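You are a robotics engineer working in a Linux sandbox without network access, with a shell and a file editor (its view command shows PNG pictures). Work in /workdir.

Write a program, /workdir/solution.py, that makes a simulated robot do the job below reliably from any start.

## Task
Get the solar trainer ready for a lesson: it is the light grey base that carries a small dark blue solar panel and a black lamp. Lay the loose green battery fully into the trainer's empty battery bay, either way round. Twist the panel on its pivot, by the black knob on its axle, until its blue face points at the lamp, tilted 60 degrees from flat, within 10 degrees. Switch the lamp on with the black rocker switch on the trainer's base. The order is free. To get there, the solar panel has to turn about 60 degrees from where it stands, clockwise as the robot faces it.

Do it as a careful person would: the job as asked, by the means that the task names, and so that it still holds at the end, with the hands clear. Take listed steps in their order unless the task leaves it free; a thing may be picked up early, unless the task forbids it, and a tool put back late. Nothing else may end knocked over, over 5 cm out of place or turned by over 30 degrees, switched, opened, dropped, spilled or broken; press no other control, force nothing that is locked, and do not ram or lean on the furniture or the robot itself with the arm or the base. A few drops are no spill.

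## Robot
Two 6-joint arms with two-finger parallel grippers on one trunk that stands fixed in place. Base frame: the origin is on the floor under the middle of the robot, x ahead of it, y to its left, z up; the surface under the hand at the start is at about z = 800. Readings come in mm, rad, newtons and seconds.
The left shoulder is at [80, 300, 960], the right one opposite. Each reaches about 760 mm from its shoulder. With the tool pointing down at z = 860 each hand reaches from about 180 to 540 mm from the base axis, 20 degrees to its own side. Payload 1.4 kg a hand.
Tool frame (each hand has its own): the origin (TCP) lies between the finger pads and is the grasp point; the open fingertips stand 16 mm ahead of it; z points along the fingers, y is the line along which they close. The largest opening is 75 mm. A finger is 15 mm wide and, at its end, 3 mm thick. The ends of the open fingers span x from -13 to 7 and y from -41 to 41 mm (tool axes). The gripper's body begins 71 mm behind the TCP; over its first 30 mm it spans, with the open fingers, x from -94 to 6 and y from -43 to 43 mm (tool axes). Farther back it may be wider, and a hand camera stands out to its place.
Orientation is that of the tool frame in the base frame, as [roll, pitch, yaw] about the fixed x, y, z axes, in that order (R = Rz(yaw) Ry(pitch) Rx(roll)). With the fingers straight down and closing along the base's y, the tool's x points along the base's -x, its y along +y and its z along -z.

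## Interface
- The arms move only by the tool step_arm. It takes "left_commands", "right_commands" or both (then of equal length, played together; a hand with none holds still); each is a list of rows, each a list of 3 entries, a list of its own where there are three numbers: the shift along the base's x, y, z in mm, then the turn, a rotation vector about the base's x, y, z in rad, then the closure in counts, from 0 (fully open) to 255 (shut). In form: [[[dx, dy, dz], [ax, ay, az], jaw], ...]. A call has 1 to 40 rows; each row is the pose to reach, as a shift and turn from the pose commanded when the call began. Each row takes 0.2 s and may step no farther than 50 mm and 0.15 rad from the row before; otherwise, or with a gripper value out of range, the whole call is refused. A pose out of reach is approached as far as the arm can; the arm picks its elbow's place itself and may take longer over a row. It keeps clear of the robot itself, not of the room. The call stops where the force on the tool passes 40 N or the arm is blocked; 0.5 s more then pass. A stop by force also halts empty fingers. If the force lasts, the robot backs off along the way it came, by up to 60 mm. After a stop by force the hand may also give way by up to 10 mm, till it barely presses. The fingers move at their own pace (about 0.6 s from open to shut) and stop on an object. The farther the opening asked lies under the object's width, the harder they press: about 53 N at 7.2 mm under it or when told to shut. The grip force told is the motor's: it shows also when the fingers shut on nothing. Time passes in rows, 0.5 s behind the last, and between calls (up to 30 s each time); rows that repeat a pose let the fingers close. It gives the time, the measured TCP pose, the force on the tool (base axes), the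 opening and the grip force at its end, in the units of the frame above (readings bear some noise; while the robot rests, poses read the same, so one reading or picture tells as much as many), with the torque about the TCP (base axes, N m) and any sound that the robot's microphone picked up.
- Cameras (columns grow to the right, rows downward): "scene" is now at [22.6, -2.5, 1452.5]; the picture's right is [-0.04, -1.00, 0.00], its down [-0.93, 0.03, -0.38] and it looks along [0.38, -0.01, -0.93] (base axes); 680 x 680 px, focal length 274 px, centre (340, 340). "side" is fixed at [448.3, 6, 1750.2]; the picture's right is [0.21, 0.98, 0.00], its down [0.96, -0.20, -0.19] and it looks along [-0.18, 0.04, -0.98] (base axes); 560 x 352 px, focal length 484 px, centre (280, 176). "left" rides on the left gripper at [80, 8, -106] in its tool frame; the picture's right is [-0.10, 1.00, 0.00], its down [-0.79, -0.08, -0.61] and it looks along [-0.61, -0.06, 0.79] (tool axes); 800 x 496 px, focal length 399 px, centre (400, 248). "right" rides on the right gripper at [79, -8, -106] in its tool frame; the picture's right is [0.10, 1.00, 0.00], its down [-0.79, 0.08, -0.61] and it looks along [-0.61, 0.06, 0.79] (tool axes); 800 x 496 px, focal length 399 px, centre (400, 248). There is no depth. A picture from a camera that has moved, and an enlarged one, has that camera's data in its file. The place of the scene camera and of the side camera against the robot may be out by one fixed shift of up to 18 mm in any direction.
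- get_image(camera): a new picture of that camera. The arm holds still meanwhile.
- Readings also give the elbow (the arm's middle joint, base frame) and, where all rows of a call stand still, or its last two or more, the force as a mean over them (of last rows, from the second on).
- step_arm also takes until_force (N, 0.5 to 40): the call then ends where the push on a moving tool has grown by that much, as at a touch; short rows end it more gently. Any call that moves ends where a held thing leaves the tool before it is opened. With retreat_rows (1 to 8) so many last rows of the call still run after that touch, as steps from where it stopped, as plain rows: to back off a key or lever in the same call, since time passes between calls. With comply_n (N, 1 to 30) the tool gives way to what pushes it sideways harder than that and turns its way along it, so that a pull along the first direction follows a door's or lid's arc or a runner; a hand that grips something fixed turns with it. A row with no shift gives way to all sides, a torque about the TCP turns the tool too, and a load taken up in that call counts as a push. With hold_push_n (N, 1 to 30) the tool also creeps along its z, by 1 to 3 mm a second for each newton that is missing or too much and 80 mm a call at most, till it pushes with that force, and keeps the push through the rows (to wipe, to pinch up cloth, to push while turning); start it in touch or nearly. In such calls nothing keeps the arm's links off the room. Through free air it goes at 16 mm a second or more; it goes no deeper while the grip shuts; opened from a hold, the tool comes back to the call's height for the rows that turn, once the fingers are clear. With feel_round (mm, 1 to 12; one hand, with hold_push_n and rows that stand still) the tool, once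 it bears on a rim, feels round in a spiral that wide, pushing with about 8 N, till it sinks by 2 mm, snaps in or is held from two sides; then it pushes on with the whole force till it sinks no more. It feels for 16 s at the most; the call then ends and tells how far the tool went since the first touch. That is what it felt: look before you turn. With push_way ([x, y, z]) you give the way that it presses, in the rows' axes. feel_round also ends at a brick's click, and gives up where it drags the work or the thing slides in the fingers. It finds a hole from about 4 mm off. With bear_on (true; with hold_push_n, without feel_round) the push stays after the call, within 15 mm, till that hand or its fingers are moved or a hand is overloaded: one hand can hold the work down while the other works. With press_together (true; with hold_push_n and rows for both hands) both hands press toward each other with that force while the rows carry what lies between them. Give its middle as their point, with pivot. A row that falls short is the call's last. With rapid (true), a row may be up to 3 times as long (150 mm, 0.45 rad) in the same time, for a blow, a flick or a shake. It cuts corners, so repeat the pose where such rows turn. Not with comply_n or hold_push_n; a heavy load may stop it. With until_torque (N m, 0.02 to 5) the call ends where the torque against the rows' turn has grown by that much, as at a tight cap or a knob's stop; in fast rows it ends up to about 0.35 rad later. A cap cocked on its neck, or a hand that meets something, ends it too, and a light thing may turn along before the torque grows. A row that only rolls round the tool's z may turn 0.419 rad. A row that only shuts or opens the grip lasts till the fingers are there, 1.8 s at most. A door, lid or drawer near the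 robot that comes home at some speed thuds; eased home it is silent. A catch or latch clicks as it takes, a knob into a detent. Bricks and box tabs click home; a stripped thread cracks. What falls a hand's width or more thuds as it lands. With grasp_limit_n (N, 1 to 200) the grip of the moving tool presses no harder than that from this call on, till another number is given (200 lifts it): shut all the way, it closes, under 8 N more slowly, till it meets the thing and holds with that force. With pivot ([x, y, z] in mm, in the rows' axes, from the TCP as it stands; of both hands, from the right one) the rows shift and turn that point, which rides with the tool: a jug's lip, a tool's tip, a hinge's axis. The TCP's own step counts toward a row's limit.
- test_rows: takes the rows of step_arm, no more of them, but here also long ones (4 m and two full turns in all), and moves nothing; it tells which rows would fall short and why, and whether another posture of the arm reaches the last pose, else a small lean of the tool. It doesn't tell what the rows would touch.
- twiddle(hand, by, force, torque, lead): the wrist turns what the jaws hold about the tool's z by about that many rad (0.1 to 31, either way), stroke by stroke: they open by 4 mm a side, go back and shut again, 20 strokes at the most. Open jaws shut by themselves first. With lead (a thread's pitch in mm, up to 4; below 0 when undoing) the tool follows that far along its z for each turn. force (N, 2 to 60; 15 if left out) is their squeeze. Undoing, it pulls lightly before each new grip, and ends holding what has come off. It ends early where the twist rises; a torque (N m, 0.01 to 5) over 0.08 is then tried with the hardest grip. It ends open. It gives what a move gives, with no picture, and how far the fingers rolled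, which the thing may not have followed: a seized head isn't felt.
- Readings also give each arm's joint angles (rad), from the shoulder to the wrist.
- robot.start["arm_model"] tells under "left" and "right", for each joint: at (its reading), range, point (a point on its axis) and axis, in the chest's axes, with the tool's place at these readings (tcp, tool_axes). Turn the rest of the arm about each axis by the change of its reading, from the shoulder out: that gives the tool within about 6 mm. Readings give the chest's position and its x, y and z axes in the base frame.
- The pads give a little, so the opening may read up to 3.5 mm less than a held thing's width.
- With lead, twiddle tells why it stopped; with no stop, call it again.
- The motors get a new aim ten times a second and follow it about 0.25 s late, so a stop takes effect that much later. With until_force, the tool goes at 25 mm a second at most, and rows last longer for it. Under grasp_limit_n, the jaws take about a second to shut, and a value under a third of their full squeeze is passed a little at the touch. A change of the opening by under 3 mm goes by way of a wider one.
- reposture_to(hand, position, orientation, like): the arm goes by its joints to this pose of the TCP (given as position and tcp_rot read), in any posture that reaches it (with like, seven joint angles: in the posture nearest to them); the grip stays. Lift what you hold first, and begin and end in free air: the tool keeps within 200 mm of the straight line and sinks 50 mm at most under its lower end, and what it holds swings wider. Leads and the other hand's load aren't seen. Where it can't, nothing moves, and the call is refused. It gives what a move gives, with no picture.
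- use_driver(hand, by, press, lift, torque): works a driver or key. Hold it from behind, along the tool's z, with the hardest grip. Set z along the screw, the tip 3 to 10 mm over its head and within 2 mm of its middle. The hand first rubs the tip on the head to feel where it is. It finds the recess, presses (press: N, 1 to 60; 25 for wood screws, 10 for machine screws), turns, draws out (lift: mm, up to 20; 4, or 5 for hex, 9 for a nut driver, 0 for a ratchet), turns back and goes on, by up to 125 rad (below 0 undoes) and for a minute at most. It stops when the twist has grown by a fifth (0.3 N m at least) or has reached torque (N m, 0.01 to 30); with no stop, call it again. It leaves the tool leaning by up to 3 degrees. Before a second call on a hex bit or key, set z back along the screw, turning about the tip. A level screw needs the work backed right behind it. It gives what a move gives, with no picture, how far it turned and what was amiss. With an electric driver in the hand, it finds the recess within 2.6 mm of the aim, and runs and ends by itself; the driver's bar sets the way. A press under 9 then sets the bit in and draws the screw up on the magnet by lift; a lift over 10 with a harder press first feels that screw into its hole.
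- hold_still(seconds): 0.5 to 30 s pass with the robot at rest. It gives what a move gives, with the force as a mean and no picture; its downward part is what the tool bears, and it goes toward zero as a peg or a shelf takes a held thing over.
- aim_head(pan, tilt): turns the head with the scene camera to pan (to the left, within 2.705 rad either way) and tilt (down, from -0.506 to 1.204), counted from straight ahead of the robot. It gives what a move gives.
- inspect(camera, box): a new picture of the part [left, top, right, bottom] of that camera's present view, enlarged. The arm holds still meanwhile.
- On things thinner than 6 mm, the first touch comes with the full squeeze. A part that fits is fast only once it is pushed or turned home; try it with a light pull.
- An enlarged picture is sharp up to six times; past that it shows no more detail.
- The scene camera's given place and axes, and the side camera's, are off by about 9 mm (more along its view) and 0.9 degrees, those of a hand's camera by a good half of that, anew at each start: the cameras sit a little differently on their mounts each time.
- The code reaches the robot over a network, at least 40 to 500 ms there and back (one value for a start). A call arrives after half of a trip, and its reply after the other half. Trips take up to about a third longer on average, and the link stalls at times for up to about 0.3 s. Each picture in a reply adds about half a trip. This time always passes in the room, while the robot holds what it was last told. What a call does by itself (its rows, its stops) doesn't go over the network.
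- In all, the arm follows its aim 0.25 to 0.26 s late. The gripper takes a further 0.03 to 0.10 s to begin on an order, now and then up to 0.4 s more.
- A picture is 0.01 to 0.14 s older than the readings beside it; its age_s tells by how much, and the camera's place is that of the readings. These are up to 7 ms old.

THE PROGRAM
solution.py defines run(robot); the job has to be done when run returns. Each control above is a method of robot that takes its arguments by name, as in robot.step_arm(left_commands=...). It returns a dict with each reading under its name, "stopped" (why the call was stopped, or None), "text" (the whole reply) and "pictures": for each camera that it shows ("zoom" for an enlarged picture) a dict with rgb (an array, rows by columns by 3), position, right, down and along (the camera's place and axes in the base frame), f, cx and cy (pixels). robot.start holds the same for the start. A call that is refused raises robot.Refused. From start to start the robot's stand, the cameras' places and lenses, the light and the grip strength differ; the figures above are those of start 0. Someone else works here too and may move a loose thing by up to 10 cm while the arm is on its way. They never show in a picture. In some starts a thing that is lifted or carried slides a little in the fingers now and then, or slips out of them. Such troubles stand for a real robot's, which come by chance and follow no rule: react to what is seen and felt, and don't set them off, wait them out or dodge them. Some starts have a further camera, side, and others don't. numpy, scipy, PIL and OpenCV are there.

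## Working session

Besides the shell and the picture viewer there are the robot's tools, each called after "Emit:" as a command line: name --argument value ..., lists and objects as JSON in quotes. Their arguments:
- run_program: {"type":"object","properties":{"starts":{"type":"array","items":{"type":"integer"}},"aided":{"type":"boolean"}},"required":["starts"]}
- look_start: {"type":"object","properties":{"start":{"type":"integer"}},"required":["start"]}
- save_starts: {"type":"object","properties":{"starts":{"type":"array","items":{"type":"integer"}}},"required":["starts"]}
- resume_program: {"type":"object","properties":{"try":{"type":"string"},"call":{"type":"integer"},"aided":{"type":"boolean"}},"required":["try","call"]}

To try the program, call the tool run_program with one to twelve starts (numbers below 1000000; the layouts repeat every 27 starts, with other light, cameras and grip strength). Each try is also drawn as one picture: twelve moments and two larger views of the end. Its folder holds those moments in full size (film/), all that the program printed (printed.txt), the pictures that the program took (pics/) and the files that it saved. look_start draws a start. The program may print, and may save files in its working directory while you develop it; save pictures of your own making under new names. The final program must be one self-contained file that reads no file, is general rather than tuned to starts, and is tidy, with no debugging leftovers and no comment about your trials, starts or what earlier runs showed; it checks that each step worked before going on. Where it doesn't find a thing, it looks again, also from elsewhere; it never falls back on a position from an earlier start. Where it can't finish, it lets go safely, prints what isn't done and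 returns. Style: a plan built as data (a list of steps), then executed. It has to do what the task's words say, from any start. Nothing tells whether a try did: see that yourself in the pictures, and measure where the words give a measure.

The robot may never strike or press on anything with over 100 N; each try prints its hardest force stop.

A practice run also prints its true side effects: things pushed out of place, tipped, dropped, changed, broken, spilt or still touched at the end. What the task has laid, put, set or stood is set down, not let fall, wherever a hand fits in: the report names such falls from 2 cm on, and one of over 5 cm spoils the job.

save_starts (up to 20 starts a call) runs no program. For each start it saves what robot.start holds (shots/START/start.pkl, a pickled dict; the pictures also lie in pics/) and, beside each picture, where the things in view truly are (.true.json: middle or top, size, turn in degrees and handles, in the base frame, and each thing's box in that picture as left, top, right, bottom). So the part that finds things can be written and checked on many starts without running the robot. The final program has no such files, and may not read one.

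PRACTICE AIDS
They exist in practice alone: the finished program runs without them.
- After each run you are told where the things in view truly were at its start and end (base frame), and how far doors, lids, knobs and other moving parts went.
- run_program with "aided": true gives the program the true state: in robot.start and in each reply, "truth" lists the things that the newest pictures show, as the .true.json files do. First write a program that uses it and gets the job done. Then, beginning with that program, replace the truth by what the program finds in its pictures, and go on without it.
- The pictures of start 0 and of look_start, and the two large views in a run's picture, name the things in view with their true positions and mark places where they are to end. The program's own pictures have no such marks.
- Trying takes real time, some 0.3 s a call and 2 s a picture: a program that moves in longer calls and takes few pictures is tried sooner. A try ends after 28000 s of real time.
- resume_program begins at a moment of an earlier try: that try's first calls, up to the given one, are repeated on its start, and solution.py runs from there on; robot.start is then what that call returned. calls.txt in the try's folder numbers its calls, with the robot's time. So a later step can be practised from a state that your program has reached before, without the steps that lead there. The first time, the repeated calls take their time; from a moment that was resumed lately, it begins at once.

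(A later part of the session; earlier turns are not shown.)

Emit:
run_program --starts '[108,109,110,111,112,113,114,115,116,117,118,119]'

```text
start 108: the program ran to its end; ended at 153 s after 114 calls; force stops 0; side effects: none; picture: runs/018_start108/film.png
truly, at the start (base frame, mm): green cell middle [335.0, -130.0, 807.0], turned -90.0 degrees; solar trainer right cell bay top [415.0, 87.0, 830.0], turned 90.0 degrees; solar panel middle [445.0, 190.0, 882.0], turned to 0.0 degrees (shut 0.0, open 80.0); solar trainer lamp switch middle [489.0, 20.0, 835.0], turned to -7.0 degrees (shut -7.0, open 7.0); distance sensor middle [428.0, 358.0, 811.0], turned 89.0 degrees; servo middle [431.0, 426.0, 825.0], turned 92.0 degrees; rover kit tray middle [440.0, 470.0, 815.0], turned 90.0 degrees; robot wheel middle [492.0, 454.0, 816.0], turned 89.0 degrees; solar trainer middle [450.0, 130.0, 896.0], turned 90.0 degrees; motor driver module middle [418.0, 490.0, 809.0], turned 91.0 degrees; small motor middle [504.0, 514.0, 812.0], turned 90.0 degrees; red cell middle [415.0, 53.0, 837.0], turned -90.0 degrees; small motor middle [503.0, 553.0, 812.0], turned 90.0 degrees; lab balance side door middle [630.0, -229.0, 992.0], slid to 0.0 (shut 0.0, open 108.0); purple cell middle [767.0, 124.0, 837.0], turned -90.0 degrees; stepper motor middle [690.0, -130.0, 828.0], turned 105.0 degrees
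truly, at the end (base frame, mm): green cell middle [416.0, 89.0, 837.0], turned -90.0 degrees; solar trainer right cell bay top [415.0, 87.0, 830.0], turned 90.0 degrees; solar panel middle [445.0, 190.0, 882.0], turned to 59.1 degrees (shut 0.0, open 80.0); solar trainer lamp switch middle [489.0, 20.0, 835.0], turned to 7.0 degrees (shut -7.0, open 7.0); distance sensor middle [428.0, 358.0, 811.0], turned 89.0 degrees; servo middle [431.0, 426.0, 825.0], turned 92.0 degrees; motor driver module middle [418.0, 490.0, 809.0], turned 91.0 degrees; rover kit tray middle [440.0, 470.0, 815.0], turned 90.0 degrees; robot wheel middle [492.0, 454.0, 816.0], turned 89.0 degrees; solar trainer middle [450.0, 130.0, 896.0], turned 90.0 degrees; small motor middle [504.0, 514.0, 812.0], turned 90.0 degrees; red cell middle [415.0, 53.0, 837.0], turned -90.0 degrees; small motor middle [503.0, 553.0, 812.0], turned 90.0 degrees; lab balance side door middle [630.0, -229.0, 992.0], slid to 0.0 (shut 0.0, open 108.0)
truly, parts that move: solar panel turns from 0 (shut) to 80 (open) degrees: 0 at the start, 0 to 59.1 on the way, 59.1 at the end; solar trainer lamp switch turns from -7 (shut) to 7 (open) degrees: -7 at the start, -7 to 7 on the way, 7 at the end; lab balance side door slides from 0 (shut) to 108 (open) mm: 0 at the start, 0 to 0 on the way, 0 at the end; dynamo crank turns from 0 (shut) to 360 (open) degrees: 0 at the start, 0 to 0 on the way, 0 at the end
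Done: the panel faces the lamp at 60 degrees; the green battery lies in its bay; the lamp is on

start 109: the program ran to its end; ended at 172 s after 120 calls; force stops 0; side effects: none; picture: runs/018_start109/film.png
truly, at the start (base frame, mm): green cell middle [385.0, -80.0, 807.0], turned -90.0 degrees; solar trainer right cell bay top [465.0, 137.0, 830.0], turned 90.0 degrees; solar panel middle [495.0, 240.0, 882.0], turned to 0.0 degrees (shut 0.0, open 80.0); solar trainer lamp switch middle [539.0, 70.0, 835.0], turned to -7.0 degrees (shut -7.0, open 7.0); distance sensor middle [478.0, 408.0, 811.0], turned 89.0 degrees; solar trainer middle [500.0, 180.0, 896.0], turned 90.0 degrees; servo middle [481.0, 476.0, 825.0], turned 92.0 degrees; red cell middle [465.0, 103.0, 837.0], turned -90.0 degrees; rover kit tray middle [490.0, 520.0, 815.0], turned 90.0 degrees; motor driver module middle [468.0, 540.0, 809.0], turned 91.0 degrees; robot wheel middle [542.0, 504.0, 816.0], turned 89.0 degrees; small motor middle [554.0, 564.0, 812.0], turned 90.0 degrees; small motor middle [553.0, 603.0, 812.0], turned 90.0 degrees; lab balance side door middle [680.0, -179.0, 992.0], slid to 0.0 (shut 0.0, open 108.0); purple cell middle [817.0, 174.0, 837.0], turned -90.0 degrees
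truly, at the end (base frame, mm): green cell middle [466.0, 135.0, 837.0], turned -90.0 degrees; solar trainer right cell bay top [465.0, 137.0, 830.0], turned 90.0 degrees; solar panel middle [495.0, 240.0, 882.0], turned to 60.5 degrees (shut 0.0, open 80.0); solar trainer lamp switch middle [539.0, 70.0, 835.0], turned to 7.0 degrees (shut -7.0, open 7.0); distance sensor middle [478.0, 408.0, 811.0], turned 89.0 degrees; servo middle [481.0, 476.0, 825.0], turned 92.0 degrees; solar trainer middle [500.0, 180.0, 896.0], turned 90.0 degrees; motor driver module middle [468.0, 540.0, 809.0], turned 91.0 degrees; rover kit tray middle [490.0, 520.0, 815.0], turned 90.0 degrees; red cell middle [465.0, 103.0, 837.0], turned -90.0 degrees; robot wheel middle [542.0, 504.0, 816.0], turned 89.0 degrees; small motor middle [554.0, 564.0, 812.0], turned 90.0 degrees; small motor middle [553.0, 603.0, 812.0], turned 90.0 degrees
truly, parts that move: solar panel turns from 0 (shut) to 80 (open) degrees: 0 at the start, 0 to 60.5 on the way, 60.5 at the end; solar trainer lamp switch turns from -7 (shut) to 7 (open) degrees: -7 at the start, -7 to 7 on the way, 7 at the end; lab balance side door slides from 0 (shut) to 108 (open) mm: 0 at the start, 0 to 0 on the way, 0 at the end; dynamo crank turns from 0 (shut) to 360 (open) degrees: 0 at the start, 0 to 0 on the way, 0 at the end
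Done: the panel faces the lamp at 60 degrees; the green battery lies in its bay; the lamp is on

start 110: the program ran to its end; ended at 204 s after 115 calls; force stops 0; side effects: none; picture: runs/018_start110/film.png
truly, at the start (base frame, mm): green cell middle [385.0, -130.0, 807.0], turned -90.0 degrees; solar trainer right cell bay top [465.0, 87.0, 830.0], turned 90.0 degrees; solar panel middle [495.0, 190.0, 882.0], turned to 0.0 degrees (shut 0.0, open 80.0); solar trainer lamp switch middle [539.0, 20.0, 835.0], turned to -7.0 degrees (shut -7.0, open 7.0); distance sensor middle [478.0, 358.0, 811.0], turned 89.0 degrees; servo middle [481.0, 426.0, 825.0], turned 92.0 degrees; rover kit tray middle [490.0, 470.0, 815.0], turned 90.0 degrees; solar trainer middle [500.0, 130.0, 896.0], turned 90.0 degrees; motor driver module middle [468.0, 490.0, 809.0], turned 91.0 degrees; robot wheel middle [542.0, 454.0, 816.0], turned 89.0 degrees; red cell middle [465.0, 53.0, 837.0], turned -90.0 degrees; small motor middle [554.0, 514.0, 812.0], turned 90.0 degrees; small motor middle [553.0, 553.0, 812.0], turned 90.0 degrees; balance pan middle [679.0, -330.0, 893.0], turned 90.0 degrees; lab balance side door middle [680.0, -229.0, 992.0], slid to 0.0 (shut 0.0, open 108.0)
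truly, at the end (base frame, mm): green cell middle [465.0, 86.0, 837.0], turned -90.0 degrees; solar trainer right cell bay top [465.0, 87.0, 830.0], turned 90.0 degrees; solar panel middle [495.0, 190.0, 882.0], turned to 58.7 degrees (shut 0.0, open 80.0); solar trainer lamp switch middle [539.0, 20.0, 835.0], turned to 7.0 degrees (shut -7.0, open 7.0); distance sensor middle [478.0, 358.0, 811.0], turned 89.0 degrees; servo middle [481.0, 426.0, 825.0], turned 92.0 degrees; motor driver module middle [468.0, 490.0, 809.0], turned 91.0 degrees; rover kit tray middle [490.0, 470.0, 815.0], turned 90.0 degrees; robot wheel middle [542.0, 454.0, 816.0], turned 89.0 degrees; solar trainer middle [500.0, 130.0, 896.0], turned 90.0 degrees; small motor middle [554.0, 514.0, 812.0], turned 90.0 degrees; red cell middle [465.0, 53.0, 837.0], turned -90.0 degrees; small motor middle [553.0, 553.0, 812.0], turned 90.0 degrees
truly, parts that move: solar panel turns from 0 (shut) to 80 (open) degrees: 0 at the start, 0 to 58.7 on the way, 58.7 at the end; solar trainer lamp switch turns from -7 (shut) to 7 (open) degrees: -7 at the start, -7 to 7 on the way, 7 at the end; lab balance side door slides from 0 (shut) to 108 (open) mm: 0 at the start, 0 to 0 on the way, 0 at the end; dynamo crank turns from 0 (shut) to 360 (open) degrees: 0 at the start, 0 to 0 on the way, 0 at the end; logic trainer a switch turns from -7 (shut) to 7 (open) degrees: -7 at the start, -7 to -7 on the way, -7 at the end
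Done: the panel faces the lamp at 60 degrees; the green battery lies in its bay; the lamp is on

start 111: the program ran to its end; ended at 199 s after 118 calls; force stops 0; side effects: none; picture: runs/018_start111/film.png
truly, at the start (base frame, mm): green cell middle [335.0, -130.0, 807.0], turned -90.0 degrees; solar trainer right cell bay top [415.0, 87.0, 830.0], turned 90.0 degrees; solar panel middle [445.0, 190.0, 882.0], turned to 0.0 degrees (shut 0.0, open 80.0); solar trainer lamp switch middle [489.0, 20.0, 835.0], turned to -7.0 degrees (shut -7.0, open 7.0); distance sensor middle [428.0, 358.0, 811.0], turned 89.0 degrees; servo middle [431.0, 426.0, 825.0], turned 92.0 degrees; rover kit tray middle [440.0, 470.0, 815.0], turned 90.0 degrees; solar trainer middle [450.0, 130.0, 896.0], turned 90.0 degrees; robot wheel middle [492.0, 454.0, 816.0], turned 89.0 degrees; motor driver module middle [418.0, 490.0, 809.0], turned 91.0 degrees; small motor middle [504.0, 514.0, 812.0], turned 90.0 degrees; red cell middle [415.0, 53.0, 837.0], turned -90.0 degrees; balance pan middle [628.0, -330.0, 893.0], turned 90.0 degrees; lab balance side door middle [630.0, -229.0, 992.0], slid to 0.0 (shut 0.0, open 108.0); purple cell middle [767.0, 124.0, 837.0], turned -90.0 degrees; stepper motor middle [690.0, -130.0, 828.0], turned 105.0 degrees
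truly, at the end (base frame, mm): green cell middle [416.0, 86.0, 837.0], turned -90.0 degrees; solar trainer right cell bay top [415.0, 87.0, 830.0], turned 90.0 degrees; solar panel middle [445.0, 190.0, 882.0], turned to 60.1 degrees (shut 0.0, open 80.0); solar trainer lamp switch middle [489.0, 20.0, 835.0], turned to 7.0 degrees (shut -7.0, open 7.0); distance sensor middle [428.0, 358.0, 811.0], turned 89.0 degrees; servo middle [431.0, 426.0, 825.0], turned 92.0 degrees; motor driver module middle [418.0, 490.0, 809.0], turned 91.0 degrees; rover kit tray middle [440.0, 470.0, 815.0], turned 90.0 degrees; robot wheel middle [492.0, 454.0, 816.0], turned 89.0 degrees; solar trainer middle [450.0, 130.0, 896.0], turned 90.0 degrees; red cell middle [415.0, 53.0, 837.0], turned -90.0 degrees; balance pan middle [628.0, -330.0, 893.0], turned 90.0 degrees; lab balance side door middle [630.0, -229.0, 992.0], slid to 0.0 (shut 0.0, open 108.0)
truly, parts that move: solar panel turns from 0 (shut) to 80 (open) degrees: 0 at the start, 0 to 60.1 on the way, 60.1 at the end; solar trainer lamp switch turns from -7 (shut) to 7 (open) degrees: -7 at the start, -7 to 7 on the way, 7 at the end; lab balance side door slides from 0 (shut) to 108 (open) mm: 0 at the start, 0 to 0 on the way, 0 at the end; dynamo crank turns from 0 (shut) to 360 (open) degrees: 0 at the start, 0 to 0 on the way, 0 at the end
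Done: the panel faces the lamp at 60 degrees; the green battery lies in its bay; the lamp is on

start 112: the program ran to its end; ended at 212 s after 125 calls; force stops 0; side effects: none; picture: runs/018_start112/film.png
truly, at the start (base frame, mm): green cell middle [385.0, -80.0, 807.0], turned -90.0 degrees; solar trainer right cell bay top [465.0, 137.0, 830.0], turned 90.0 degrees; solar panel middle [495.0, 240.0, 882.0], turned to 0.0 degrees (shut 0.0, open 80.0); solar trainer lamp switch middle [539.0, 70.0, 835.0], turned to -7.0 degrees (shut -7.0, open 7.0); distance sensor middle [478.0, 408.0, 811.0], turned 89.0 degrees; solar trainer middle [500.0, 180.0, 896.0], turned 90.0 degrees; servo middle [481.0, 476.0, 825.0], turned 92.0 degrees; red cell middle [465.0, 103.0, 837.0], turned -90.0 degrees; rover kit tray middle [490.0, 520.0, 815.0], turned 90.0 degrees; motor driver module middle [468.0, 540.0, 809.0], turned 91.0 degrees; robot wheel middle [542.0, 504.0, 816.0], turned 89.0 degrees; small motor middle [554.0, 564.0, 812.0], turned 90.0 degrees; small motor middle [553.0, 603.0, 812.0], turned 90.0 degrees; balance pan middle [679.0, -280.0, 893.0], turned 90.0 degrees; lab balance side door middle [680.0, -179.0, 992.0], slid to 0.0 (shut 0.0, open 108.0); purple cell middle [817.0, 174.0, 837.0], turned -90.0 degrees
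truly, at the end (base frame, mm): green cell middle [466.0, 137.0, 837.0], turned -90.0 degrees; solar trainer right cell bay top [465.0, 137.0, 830.0], turned 90.0 degrees; solar panel middle [495.0, 240.0, 882.0], turned to 60.3 degrees (shut 0.0, open 80.0); solar trainer lamp switch middle [539.0, 70.0, 835.0], turned to 7.0 degrees (shut -7.0, open 7.0); distance sensor middle [478.0, 408.0, 811.0], turned 89.0 degrees; servo middle [481.0, 476.0, 825.0], turned 92.0 degrees; motor driver module middle [468.0, 540.0, 809.0], turned 91.0 degrees; solar trainer middle [500.0, 180.0, 896.0], turned 90.0 degrees; rover kit tray middle [490.0, 520.0, 815.0], turned 90.0 degrees; red cell middle [465.0, 103.0, 837.0], turned -90.0 degrees; robot wheel middle [542.0, 504.0, 816.0], turned 89.0 degrees; small motor middle [554.0, 564.0, 812.0], turned 90.0 degrees; balance pan middle [679.0, -280.0, 893.0], turned 90.0 degrees
truly, parts that move: solar panel turns from 0 (shut) to 80 (open) degrees: 0 at the start, 0 to 60.3 on the way, 60.3 at the end; solar trainer lamp switch turns from -7 (shut) to 7 (open) degrees: -7 at the start, -7 to 7 on the way, 7 at the end; lab balance side door slides from 0 (shut) to 108 (open) mm: 0 at the start, 0 to 0 on the way, 0 at the end; dynamo crank turns from 0 (shut) to 360 (open) degrees: 0 at the start, 0 to 0 on the way, 0 at the end
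Done: the panel faces the lamp at 60 degrees; the green battery lies in its bay; the lamp is on

start 113: the program ran to its end; ended at 204 s after 120 calls; force stops 0; side effects: none; picture: runs/018_start113/film.png
truly, at the start (base frame, mm): green cell middle [385.0, -130.0, 807.0], turned -90.0 degrees; solar trainer right cell bay top [465.0, 87.0, 830.0], turned 90.0 degrees; solar panel middle [495.0, 190.0, 882.0], turned to 0.0 degrees (shut 0.0, open 80.0); solar trainer lamp switch middle [539.0, 20.0, 835.0], turned to -7.0 degrees (shut -7.0, open 7.0); distance sensor middle [478.0, 358.0, 811.0], turned 89.0 degrees; servo middle [481.0, 426.0, 825.0], turned 92.0 degrees; rover kit tray middle [490.0, 470.0, 815.0], turned 90.0 degrees; solar trainer middle [500.0, 130.0, 896.0], turned 90.0 degrees; motor driver module middle [468.0, 490.0, 809.0], turned 91.0 degrees; robot wheel middle [542.0, 454.0, 816.0], turned 89.0 degrees; red cell middle [465.0, 53.0, 837.0], turned -90.0 degrees; small motor middle [554.0, 514.0, 812.0], turned 90.0 degrees; small motor middle [553.0, 553.0, 812.0], turned 90.0 degrees; lab balance side door middle [680.0, -229.0, 992.0], slid to 0.0 (shut 0.0, open 108.0)
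truly, at the end (base frame, mm): green cell middle [467.0, 87.0, 837.0], turned -90.0 degrees; solar trainer right cell bay top [465.0, 87.0, 830.0], turned 90.0 degrees; solar panel middle [495.0, 190.0, 882.0], turned to 60.0 degrees (shut 0.0, open 80.0); solar trainer lamp switch middle [539.0, 20.0, 835.0], turned to 6.9 degrees (shut -7.0, open 7.0); distance sensor middle [478.0, 358.0, 811.0], turned 89.0 degrees; servo middle [481.0, 426.0, 825.0], turned 92.0 degrees; motor driver module middle [468.0, 490.0, 809.0], turned 91.0 degrees; rover kit tray middle [490.0, 470.0, 815.0], turned 90.0 degrees; robot wheel middle [542.0, 454.0, 816.0], turned 89.0 degrees; solar trainer middle [500.0, 130.0, 896.0], turned 90.0 degrees; small motor middle [554.0, 514.0, 812.0], turned 90.0 degrees; small motor middle [553.0, 553.0, 812.0], turned 90.0 degrees; red cell middle [465.0, 53.0, 837.0], turned -90.0 degrees
truly, parts that move: solar panel turns from 0 (shut) to 80 (open) degrees: 0 at the start, 0 to 60 on the way, 60 at the end; solar trainer lamp switch turns from -7 (shut) to 7 (open) degrees: -7 at the start, -7 to 7 on the way, 6.9 at the end; lab balance side door slides from 0 (shut) to 108 (open) mm: 0 at the start, 0 to 0 on the way, 0 at the end; dynamo crank turns from 0 (shut) to 360 (open) degrees: 0 at the start, 0 to 0 on the way, 0 at the end; logic trainer a switch turns from -7 (shut) to 7 (open) degrees: -7 at the start, -7 to -7 on the way, -7 at the end
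Done: the panel faces the lamp at 60 degrees; the green battery lies in its bay; the lamp is on

start 114: the program ran to its end; ended at 205 s after 121 calls; force stops 0; side effects: none; picture: runs/018_start114/film.png
truly, at the start (base frame, mm): green cell middle [335.0, -130.0, 807.0], turned -90.0 degrees; solar trainer right cell bay top [415.0, 87.0, 830.0], turned 90.0 degrees; solar panel middle [445.0, 190.0, 882.0], turned to 0.0 degrees (shut 0.0, open 80.0); solar trainer lamp switch middle [489.0, 20.0, 835.0], turned to -7.0 degrees (shut -7.0, open 7.0); distance sensor middle [428.0, 358.0, 811.0], turned 89.0 degrees; servo middle [431.0, 426.0, 825.0], turned 92.0 degrees; rover kit tray middle [440.0, 470.0, 815.0], turned 90.0 degrees; solar trainer middle [450.0, 130.0, 896.0], turned 90.0 degrees; robot wheel middle [492.0, 454.0, 816.0], turned 89.0 degrees; motor driver module middle [418.0, 490.0, 809.0], turned 91.0 degrees; small motor middle [504.0, 514.0, 812.0], turned 90.0 degrees; red cell middle [415.0, 53.0, 837.0], turned -90.0 degrees; small motor middle [503.0, 553.0, 812.0], turned 90.0 degrees; lab balance side door middle [630.0, -229.0, 992.0], slid to 0.0 (shut 0.0, open 108.0); purple cell middle [767.0, 124.0, 837.0], turned -90.0 degrees; stepper motor middle [690.0, -130.0, 828.0], turned 105.0 degrees
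truly, at the end (base frame, mm): green cell middle [415.0, 87.0, 837.0], turned -90.0 degrees; solar trainer right cell bay top [415.0, 87.0, 830.0], turned 90.0 degrees; solar panel middle [445.0, 190.0, 882.0], turned to 60.1 degrees (shut 0.0, open 80.0); solar trainer lamp switch middle [489.0, 20.0, 835.0], turned to 7.0 degrees (shut -7.0, open 7.0); distance sensor middle [428.0, 358.0, 811.0], turned 89.0 degrees; servo middle [431.0, 426.0, 825.0], turned 92.0 degrees; motor driver module middle [418.0, 490.0, 809.0], turned 91.0 degrees; rover kit tray middle [440.0, 470.0, 815.0], turned 90.0 degrees; robot wheel middle [492.0, 454.0, 816.0], turned 89.0 degrees; solar trainer middle [450.0, 130.0, 896.0], turned 90.0 degrees; red cell middle [415.0, 53.0, 837.0], turned -90.0 degrees; lab balance side door middle [630.0, -229.0, 992.0], slid to 0.0 (shut 0.0, open 108.0)
truly, parts that move: solar panel turns from 0 (shut) to 80 (open) degrees: 0 at the start, 0 to 60.1 on the way, 60.1 at the end; solar trainer lamp switch turns from -7 (shut) to 7 (open) degrees: -7 at the start, -7 to 7 on the way, 7 at the end; lab balance side door slides from 0 (shut) to 108 (open) mm: 0 at the start, 0 to 0 on the way, 0 at the end; dynamo crank turns from 0 (shut) to 360 (open) degrees: 0 at the start, 0 to 0 on the way, 0 at the end
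Done: the panel faces the lamp at 60 degrees; the green battery lies in its bay; the lamp is on

start 115: the program ran to its end; ended at 180 s after 118 calls; force stops 0; side effects: none; picture: runs/018_start115/film.png
truly, at the start (base frame, mm): green cell middle [385.0, -80.0, 807.0], turned -90.0 degrees; solar trainer right cell bay top [465.0, 137.0, 830.0], turned 90.0 degrees; solar panel middle [495.0, 240.0, 882.0], turned to 0.0 degrees (shut 0.0, open 80.0); solar trainer lamp switch middle [539.0, 70.0, 835.0], turned to -7.0 degrees (shut -7.0, open 7.0); distance sensor middle [478.0, 408.0, 811.0], turned 89.0 degrees; solar trainer middle [500.0, 180.0, 896.0], turned 90.0 degrees; servo middle [481.0, 476.0, 825.0], turned 92.0 degrees; red cell middle [465.0, 103.0, 837.0], turned -90.0 degrees; rover kit tray middle [490.0, 520.0, 815.0], turned 90.0 degrees; motor driver module middle [468.0, 540.0, 809.0], turned 91.0 degrees; robot wheel middle [542.0, 504.0, 816.0], turned 89.0 degrees; small motor middle [554.0, 564.0, 812.0], turned 90.0 degrees; small motor middle [553.0, 603.0, 812.0], turned 90.0 degrees; balance pan middle [679.0, -280.0, 893.0], turned 90.0 degrees; lab balance side door middle [680.0, -179.0, 992.0], slid to 0.0 (shut 0.0, open 108.0); purple cell middle [817.0, 174.0, 837.0], turned -90.0 degrees
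truly, at the end (base frame, mm): green cell middle [466.0, 135.0, 837.0], turned -90.0 degrees; solar trainer right cell bay top [465.0, 137.0, 830.0], turned 90.0 degrees; solar panel middle [495.0, 240.0, 882.0], turned to 60.4 degrees (shut 0.0, open 80.0); solar trainer lamp switch middle [539.0, 70.0, 835.0], turned to 7.0 degrees (shut -7.0, open 7.0); distance sensor middle [478.0, 408.0, 811.0], turned 89.0 degrees; servo middle [481.0, 476.0, 825.0], turned 92.0 degrees; motor driver module middle [468.0, 540.0, 809.0], turned 91.0 degrees; rover kit tray middle [490.0, 520.0, 815.0], turned 90.0 degrees; solar trainer middle [500.0, 180.0, 896.0], turned 90.0 degrees; red cell middle [465.0, 103.0, 837.0], turned -90.0 degrees; robot wheel middle [542.0, 504.0, 816.0], turned 89.0 degrees; small motor middle [554.0, 564.0, 812.0], turned 90.0 degrees; small motor middle [553.0, 603.0, 812.0], turned 90.0 degrees; balance pan middle [679.0, -280.0, 893.0], turned 90.0 degrees
truly, parts that move: solar panel turns from 0 (shut) to 80 (open) degrees: 0 at the start, 0 to 60.4 on the way, 60.4 at the end; solar trainer lamp switch turns from -7 (shut) to 7 (open) degrees: -7 at the start, -7 to 7 on the way, 7 at the end; lab balance side door slides from 0 (shut) to 108 (open) mm: 0 at the start, 0 to 0 on the way, 0 at the end; dynamo crank turns from 0 (shut) to 360 (open) degrees: 0 at the start, 0 to 0 on the way, 0 at the end; logic trainer a switch turns from -7 (shut) to 7 (open) degrees: -7 at the start, -7 to -7 on the way, -7 at the end
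Done: the panel faces the lamp at 60 degrees; the green battery lies in its bay; the lamp is on

start 116: the program ran to its end; ended at 174 s after 121 calls; force stops 0; side effects: none; picture: runs/018_start116/film.png
truly, at the start (base frame, mm): green cell middle [385.0, -130.0, 807.0], turned -90.0 degrees; solar trainer right cell bay top [465.0, 87.0, 830.0], turned 90.0 degrees; solar panel middle [495.0, 190.0, 882.0], turned to 0.0 degrees (shut 0.0, open 80.0); solar trainer lamp switch middle [539.0, 20.0, 835.0], turned to -7.0 degrees (shut -7.0, open 7.0); distance sensor middle [478.0, 358.0, 811.0], turned 89.0 degrees; servo middle [481.0, 426.0, 825.0], turned 92.0 degrees; rover kit tray middle [490.0, 470.0, 815.0], turned 90.0 degrees; solar trainer middle [500.0, 130.0, 896.0], turned 90.0 degrees; motor driver module middle [468.0, 490.0, 809.0], turned 91.0 degrees; robot wheel middle [542.0, 454.0, 816.0], turned 89.0 degrees; red cell middle [465.0, 53.0, 837.0], turned -90.0 degrees; small motor middle [554.0, 514.0, 812.0], turned 90.0 degrees; small motor middle [553.0, 553.0, 812.0], turned 90.0 degrees; balance pan middle [679.0, -330.0, 893.0], turned 90.0 degrees; lab balance side door middle [680.0, -229.0, 992.0], slid to 0.0 (shut 0.0, open 108.0)
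truly, at the end (base frame, mm): green cell middle [465.0, 86.0, 837.0], turned -90.0 degrees; solar trainer right cell bay top [465.0, 87.0, 830.0], turned 90.0 degrees; solar panel middle [495.0, 190.0, 882.0], turned to 59.2 degrees (shut 0.0, open 80.0); solar trainer lamp switch middle [539.0, 20.0, 835.0], turned to 6.9 degrees (shut -7.0, open 7.0); distance sensor middle [478.0, 358.0, 811.0], turned 89.0 degrees; servo middle [481.0, 426.0, 825.0], turned 92.0 degrees; motor driver module middle [468.0, 490.0, 809.0], turned 91.0 degrees; rover kit tray middle [490.0, 470.0, 815.0], turned 90.0 degrees; robot wheel middle [542.0, 454.0, 816.0], turned 89.0 degrees; small motor middle [554.0, 514.0, 812.0], turned 90.0 degrees; solar trainer middle [500.0, 130.0, 896.0], turned 90.0 degrees; small motor middle [553.0, 553.0, 812.0], turned 90.0 degrees; red cell middle [465.0, 53.0, 837.0], turned -90.0 degrees; balance pan middle [679.0, -330.0, 893.0], turned 90.0 degrees; lab balance side door middle [680.0, -229.0, 992.0], slid to 0.0 (shut 0.0, open 108.0)
truly, parts that move: solar panel turns from 0 (shut) to 80 (open) degrees: 0 at the start, 0 to 59.2 on the way, 59.2 at the end; solar trainer lamp switch turns from -7 (shut) to 7 (open) degrees: -7 at the start, -7 to 6.9 on the way, 6.9 at the end; lab balance side door slides from 0 (shut) to 108 (open) mm: 0 at the start, 0 to 0 on the way, 0 at the end; dynamo crank turns from 0 (shut) to 360 (open) degrees: 0 at the start, 0 to 0 on the way, 0 at the end
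Done: the panel faces the lamp at 60 degrees; the green battery lies in its bay; the lamp is on

start 117: the program ran to its end; ended at 170 s after 115 calls; force stops 0; side effects: none; picture: runs/018_start117/film.png
truly, at the start (base frame, mm): green cell middle [335.0, -130.0, 807.0], turned -90.0 degrees; solar trainer right cell bay top [415.0, 87.0, 830.0], turned 90.0 degrees; solar panel middle [445.0, 190.0, 882.0], turned to 0.0 degrees (shut 0.0, open 80.0); solar trainer lamp switch middle [489.0, 20.0, 835.0], turned to -7.0 degrees (shut -7.0, open 7.0); distance sensor middle [428.0, 358.0, 811.0], turned 89.0 degrees; servo middle [431.0, 426.0, 825.0], turned 92.0 degrees; rover kit tray middle [440.0, 470.0, 815.0], turned 90.0 degrees; solar trainer middle [450.0, 130.0, 896.0], turned 90.0 degrees; robot wheel middle [492.0, 454.0, 816.0], turned 89.0 degrees; motor driver module middle [418.0, 490.0, 809.0], turned 91.0 degrees; small motor middle [504.0, 514.0, 812.0], turned 90.0 degrees; red cell middle [415.0, 53.0, 837.0], turned -90.0 degrees; small motor middle [503.0, 553.0, 812.0], turned 90.0 degrees; lab balance side door middle [630.0, -229.0, 992.0], slid to 0.0 (shut 0.0, open 108.0); purple cell middle [767.0, 124.0, 837.0], turned -90.0 degrees; stepper motor middle [690.0, -130.0, 828.0], turned 105.0 degrees
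truly, at the end (base frame, mm): green cell middle [416.0, 86.0, 837.0], turned -90.0 degrees; solar trainer right cell bay top [415.0, 87.0, 830.0], turned 90.0 degrees; solar panel middle [445.0, 190.0, 882.0], turned to 58.8 degrees (shut 0.0, open 80.0); solar trainer lamp switch middle [489.0, 20.0, 835.0], turned to 7.0 degrees (shut -7.0, open 7.0); distance sensor middle [428.0, 358.0, 811.0], turned 89.0 degrees; servo middle [431.0, 426.0, 825.0], turned 92.0 degrees; rover kit tray middle [440.0, 470.0, 815.0], turned 90.0 degrees; robot wheel middle [492.0, 454.0, 816.0], turned 89.0 degrees; solar trainer middle [450.0, 130.0, 896.0], turned 90.0 degrees; red cell middle [415.0, 53.0, 837.0], turned -90.0 degrees; lab balance side door middle [630.0, -229.0, 992.0], slid to 0.0 (shut 0.0, open 108.0)
truly, parts that move: solar panel turns from 0 (shut) to 80 (open) degrees: 0 at the start, 0 to 58.8 on the way, 58.8 at the end; solar trainer lamp switch turns from -7 (shut) to 7 (open) degrees: -7 at the start, -7 to 7 on the way, 7 at the end; lab balance side door slides from 0 (shut) to 108 (open) mm: 0 at the start, 0 to 0 on the way, 0 at the end; dynamo crank turns from 0 (shut) to 360 (open) degrees: 0 at the start, 0 to 0 on the way, 0 at the end; logic trainer gate dial turns from 0 (shut) to 150 (open) degrees: 0 at the start, 0 to 0 on the way, 0 at the end; logic trainer a switch turns from -7 (shut) to 7 (open) degrees: -7 at the start, -7 to -7 on the way, -7 at the end
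Done: the panel faces the lamp at 60 degrees; the green battery lies in its bay; the lamp is on

start 118: the program ran to its end; ended at 177 s after 118 calls; force stops 0; side effects: none; picture: runs/018_start118/film.png
truly, at the start (base frame, mm): green cell middle [385.0, -80.0, 807.0], turned -90.0 degrees; solar trainer right cell bay top [465.0, 137.0, 830.0], turned 90.0 degrees; solar panel middle [495.0, 240.0, 882.0], turned to 0.0 degrees (shut 0.0, open 80.0); solar trainer lamp switch middle [539.0, 70.0, 835.0], turned to -7.0 degrees (shut -7.0, open 7.0); distance sensor middle [478.0, 408.0, 811.0], turned 89.0 degrees; solar trainer middle [500.0, 180.0, 896.0], turned 90.0 degrees; servo middle [481.0, 476.0, 825.0], turned 92.0 degrees; red cell middle [465.0, 103.0, 837.0], turned -90.0 degrees; rover kit tray middle [490.0, 520.0, 815.0], turned 90.0 degrees; motor driver module middle [468.0, 540.0, 809.0], turned 91.0 degrees; robot wheel middle [542.0, 504.0, 816.0], turned 89.0 degrees; small motor middle [554.0, 564.0, 812.0], turned 90.0 degrees; small motor middle [553.0, 603.0, 812.0], turned 90.0 degrees; balance pan middle [679.0, -280.0, 893.0], turned 90.0 degrees; lab balance side door middle [680.0, -179.0, 992.0], slid to 0.0 (shut 0.0, open 108.0); purple cell middle [817.0, 174.0, 837.0], turned -90.0 degrees
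truly, at the end (base frame, mm): green cell middle [465.0, 135.0, 837.0], turned -90.0 degrees; solar trainer right cell bay top [465.0, 137.0, 830.0], turned 90.0 degrees; solar panel middle [495.0, 240.0, 882.0], turned to 60.0 degrees (shut 0.0, open 80.0); solar trainer lamp switch middle [539.0, 70.0, 835.0], turned to 6.9 degrees (shut -7.0, open 7.0); distance sensor middle [478.0, 408.0, 811.0], turned 89.0 degrees; servo middle [481.0, 476.0, 825.0], turned 92.0 degrees; rover kit tray middle [490.0, 520.0, 815.0], turned 90.0 degrees; solar trainer middle [500.0, 180.0, 896.0], turned 90.0 degrees; robot wheel middle [542.0, 504.0, 816.0], turned 89.0 degrees; red cell middle [465.0, 103.0, 837.0], turned -90.0 degrees; small motor middle [554.0, 564.0, 812.0], turned 90.0 degrees; balance pan middle [679.0, -280.0, 893.0], turned 90.0 degrees
truly, parts that move: solar panel turns from 0 (shut) to 80 (open) degrees: 0 at the start, 0 to 60 on the way, 60 at the end; solar trainer lamp switch turns from -7 (shut) to 7 (open) degrees: -7 at the start, -7 to 7 on the way, 6.9 at the end; lab balance side door slides from 0 (shut) to 108 (open) mm: 0 at the start, 0 to 0 on the way, 0 at the end; dynamo crank turns from 0 (shut) to 360 (open) degrees: 0 at the start, 0 to 0 on the way, 0 at the end; lab balance tare button slides from 0 (shut) to 2 (open) mm: -0 at the start, -0 to -0 on the way, -0 at the end; logic trainer a switch turns from -7 (shut) to 7 (open) degrees: -7 at the start, -7 to -7 on the way, -7 at the end
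Done: the panel faces the lamp at 60 degrees; the green battery lies in its bay; the lamp is on

start 119: the program ran to its end; ended at 187 s after 126 calls; force stops 0; side effects: none; picture: runs/018_start119/film.png
truly, at the start (base frame, mm): green cell middle [385.0, -130.0, 807.0], turned -90.0 degrees; solar trainer right cell bay top [465.0, 87.0, 830.0], turned 90.0 degrees; solar panel middle [495.0, 190.0, 882.0], turned to 0.0 degrees (shut 0.0, open 80.0); solar trainer lamp switch middle [539.0, 20.0, 835.0], turned to -7.0 degrees (shut -7.0, open 7.0); distance sensor middle [478.0, 358.0, 811.0], turned 89.0 degrees; servo middle [481.0, 426.0, 825.0], turned 92.0 degrees; rover kit tray middle [490.0, 470.0, 815.0], turned 90.0 degrees; motor driver module middle [468.0, 490.0, 809.0], turned 91.0 degrees; solar trainer middle [500.0, 130.0, 896.0], turned 90.0 degrees; robot wheel middle [542.0, 454.0, 816.0], turned 89.0 degrees; red cell middle [465.0, 53.0, 837.0], turned -90.0 degrees; small motor middle [554.0, 514.0, 812.0], turned 90.0 degrees; small motor middle [553.0, 553.0, 812.0], turned 90.0 degrees; balance pan middle [679.0, -330.0, 893.0], turned 90.0 degrees; lab balance side door middle [680.0, -229.0, 992.0], slid to 0.0 (shut 0.0, open 108.0)
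truly, at the end (base frame, mm): green cell middle [467.0, 85.0, 837.0], turned -90.0 degrees; solar trainer right cell bay top [465.0, 87.0, 830.0], turned 90.0 degrees; solar panel middle [495.0, 190.0, 882.0], turned to 60.0 degrees (shut 0.0, open 80.0); solar trainer lamp switch middle [539.0, 20.0, 835.0], turned to 7.0 degrees (shut -7.0, open 7.0); servo middle [481.0, 426.0, 825.0], turned 92.0 degrees; distance sensor middle [478.0, 358.0, 811.0], turned 89.0 degrees; motor driver module middle [468.0, 490.0, 809.0], turned 91.0 degrees; rover kit tray middle [490.0, 470.0, 815.0], turned 90.0 degrees; robot wheel middle [542.0, 454.0, 816.0], turned 89.0 degrees; small motor middle [554.0, 514.0, 812.0], turned 90.0 degrees; small motor middle [553.0, 553.0, 812.0], turned 90.0 degrees; solar trainer middle [500.0, 130.0, 896.0], turned 90.0 degrees; red cell middle [465.0, 53.0, 837.0], turned -90.0 degrees; balance pan middle [679.0, -330.0, 893.0], turned 90.0 degrees
truly, parts that move: solar panel turns from 0 (shut) to 80 (open) degrees: 0 at the start, 0 to 60.8 on the way, 60 at the end; solar trainer lamp switch turns from -7 (shut) to 7 (open) degrees: -7 at the start, -7 to 7 on the way, 7 at the end; lab balance side door slides from 0 (shut) to 108 (open) mm: 0 at the start, 0 to 0 on the way, 0 at the end; dynamo crank turns from 0 (shut) to 360 (open) degrees: 0 at the start, 0 to 0 on the way, 0 at the end; lab balance tare button slides from 0 (shut) to 2 (open) mm: -0 at the start, -0 to -0 on the way, -0 at the end
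Done: the panel faces the lamp at 60 degrees; the green battery lies in its bay; the lamp is on
```

```bash
cd /workdir; md5sum solution.py dev/final_v1.py; wc -l solution.py; ls runs | tail -15; ls runs/018_start119 runs/018_start119/pics; cat runs/018_start119/printed.txt
```

```text
d439dbd2793f4557b2207d2504d8644c  solution.py
d439dbd2793f4557b2207d2504d8644c  dev/final_v1.py
1197 solution.py
015_start3
016_start27
017_start27
018_start108
018_start109
018_start110
018_start111
018_start112
018_start113
018_start114
018_start115
018_start116
018_start117
018_start118
018_start119
runs/018_start119:
calls.txt
film
film.png
pics
printed.txt
solution.py

runs/018_start119/pics:
000_left.json
000_left.png
000_right.json
000_right.png
000_scene.json
000_scene.png
000_side.json
000_side.png
002_left.json
002_left.png
005_right.json
005_right.png
007_scene.json
007_scene.png
008_zoom.json
008_zoom.png
009_zoom.json
009_zoom.png
010_zoom.json
010_zoom.png
011_zoom.json
011_zoom.png
014_left.json
014_left.png
017_left.json
017_left.png
022_left.json
022_left.png
024_left.json
024_left.png
028_left.json
028_left.png
030_left.json
030_left.png
033_left.json
033_left.png
041_zoom.json
041_zoom.png
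042_zoom.json
042_zoom.png
043_scene.json
043_scene.png
044_zoom.json
044_zoom.png
049_left.json
049_left.png
050_zoom.json
050_zoom.png
053_zoom.json
053_zoom.png
057_zoom.json
057_zoom.png
063_zoom.json
063_zoom.png
066_left.json
066_left.png
067_zoom.json
067_zoom.png
069_left.json
069_left.png
070_zoom.json
070_zoom.png
075_left.json
075_left.png
076_zoom.json
076_zoom.png
081_left.json
081_left.png
082_zoom.json
082_zoom.png
085_left.json
085_left.png
086_zoom.json
086_zoom.png
090_left.json
090_left.png
091_zoom.json
091_zoom.png
095_left.json
095_left.png
096_zoom.json
096_zoom.png
102_zoom.json
102_zoom.png
103_scene.json
103_scene.png
104_zoom.json
104_zoom.png
105_zoom.json
105_zoom.png
106_zoom.json
106_zoom.png
108_right.json
108_right.png
111_right.json
111_right.png
115_right.json
115_right.png
120_right.json
120_right.png
125_right.json
125_right.png
142_zoom.json
142_zoom.png
143_zoom.json
143_zoom.png
144_zoom.json
144_zoom.png
145_zoom.json
145_zoom.png
146_scene.json
146_scene.png
147_zoom.json
147_zoom.png
148_zoom.json
148_zoom.png
149_zoom.json
149_zoom.png
Done: the panel faces the lamp at 60 degrees; the green battery lies in its bay; the lamp is on
```

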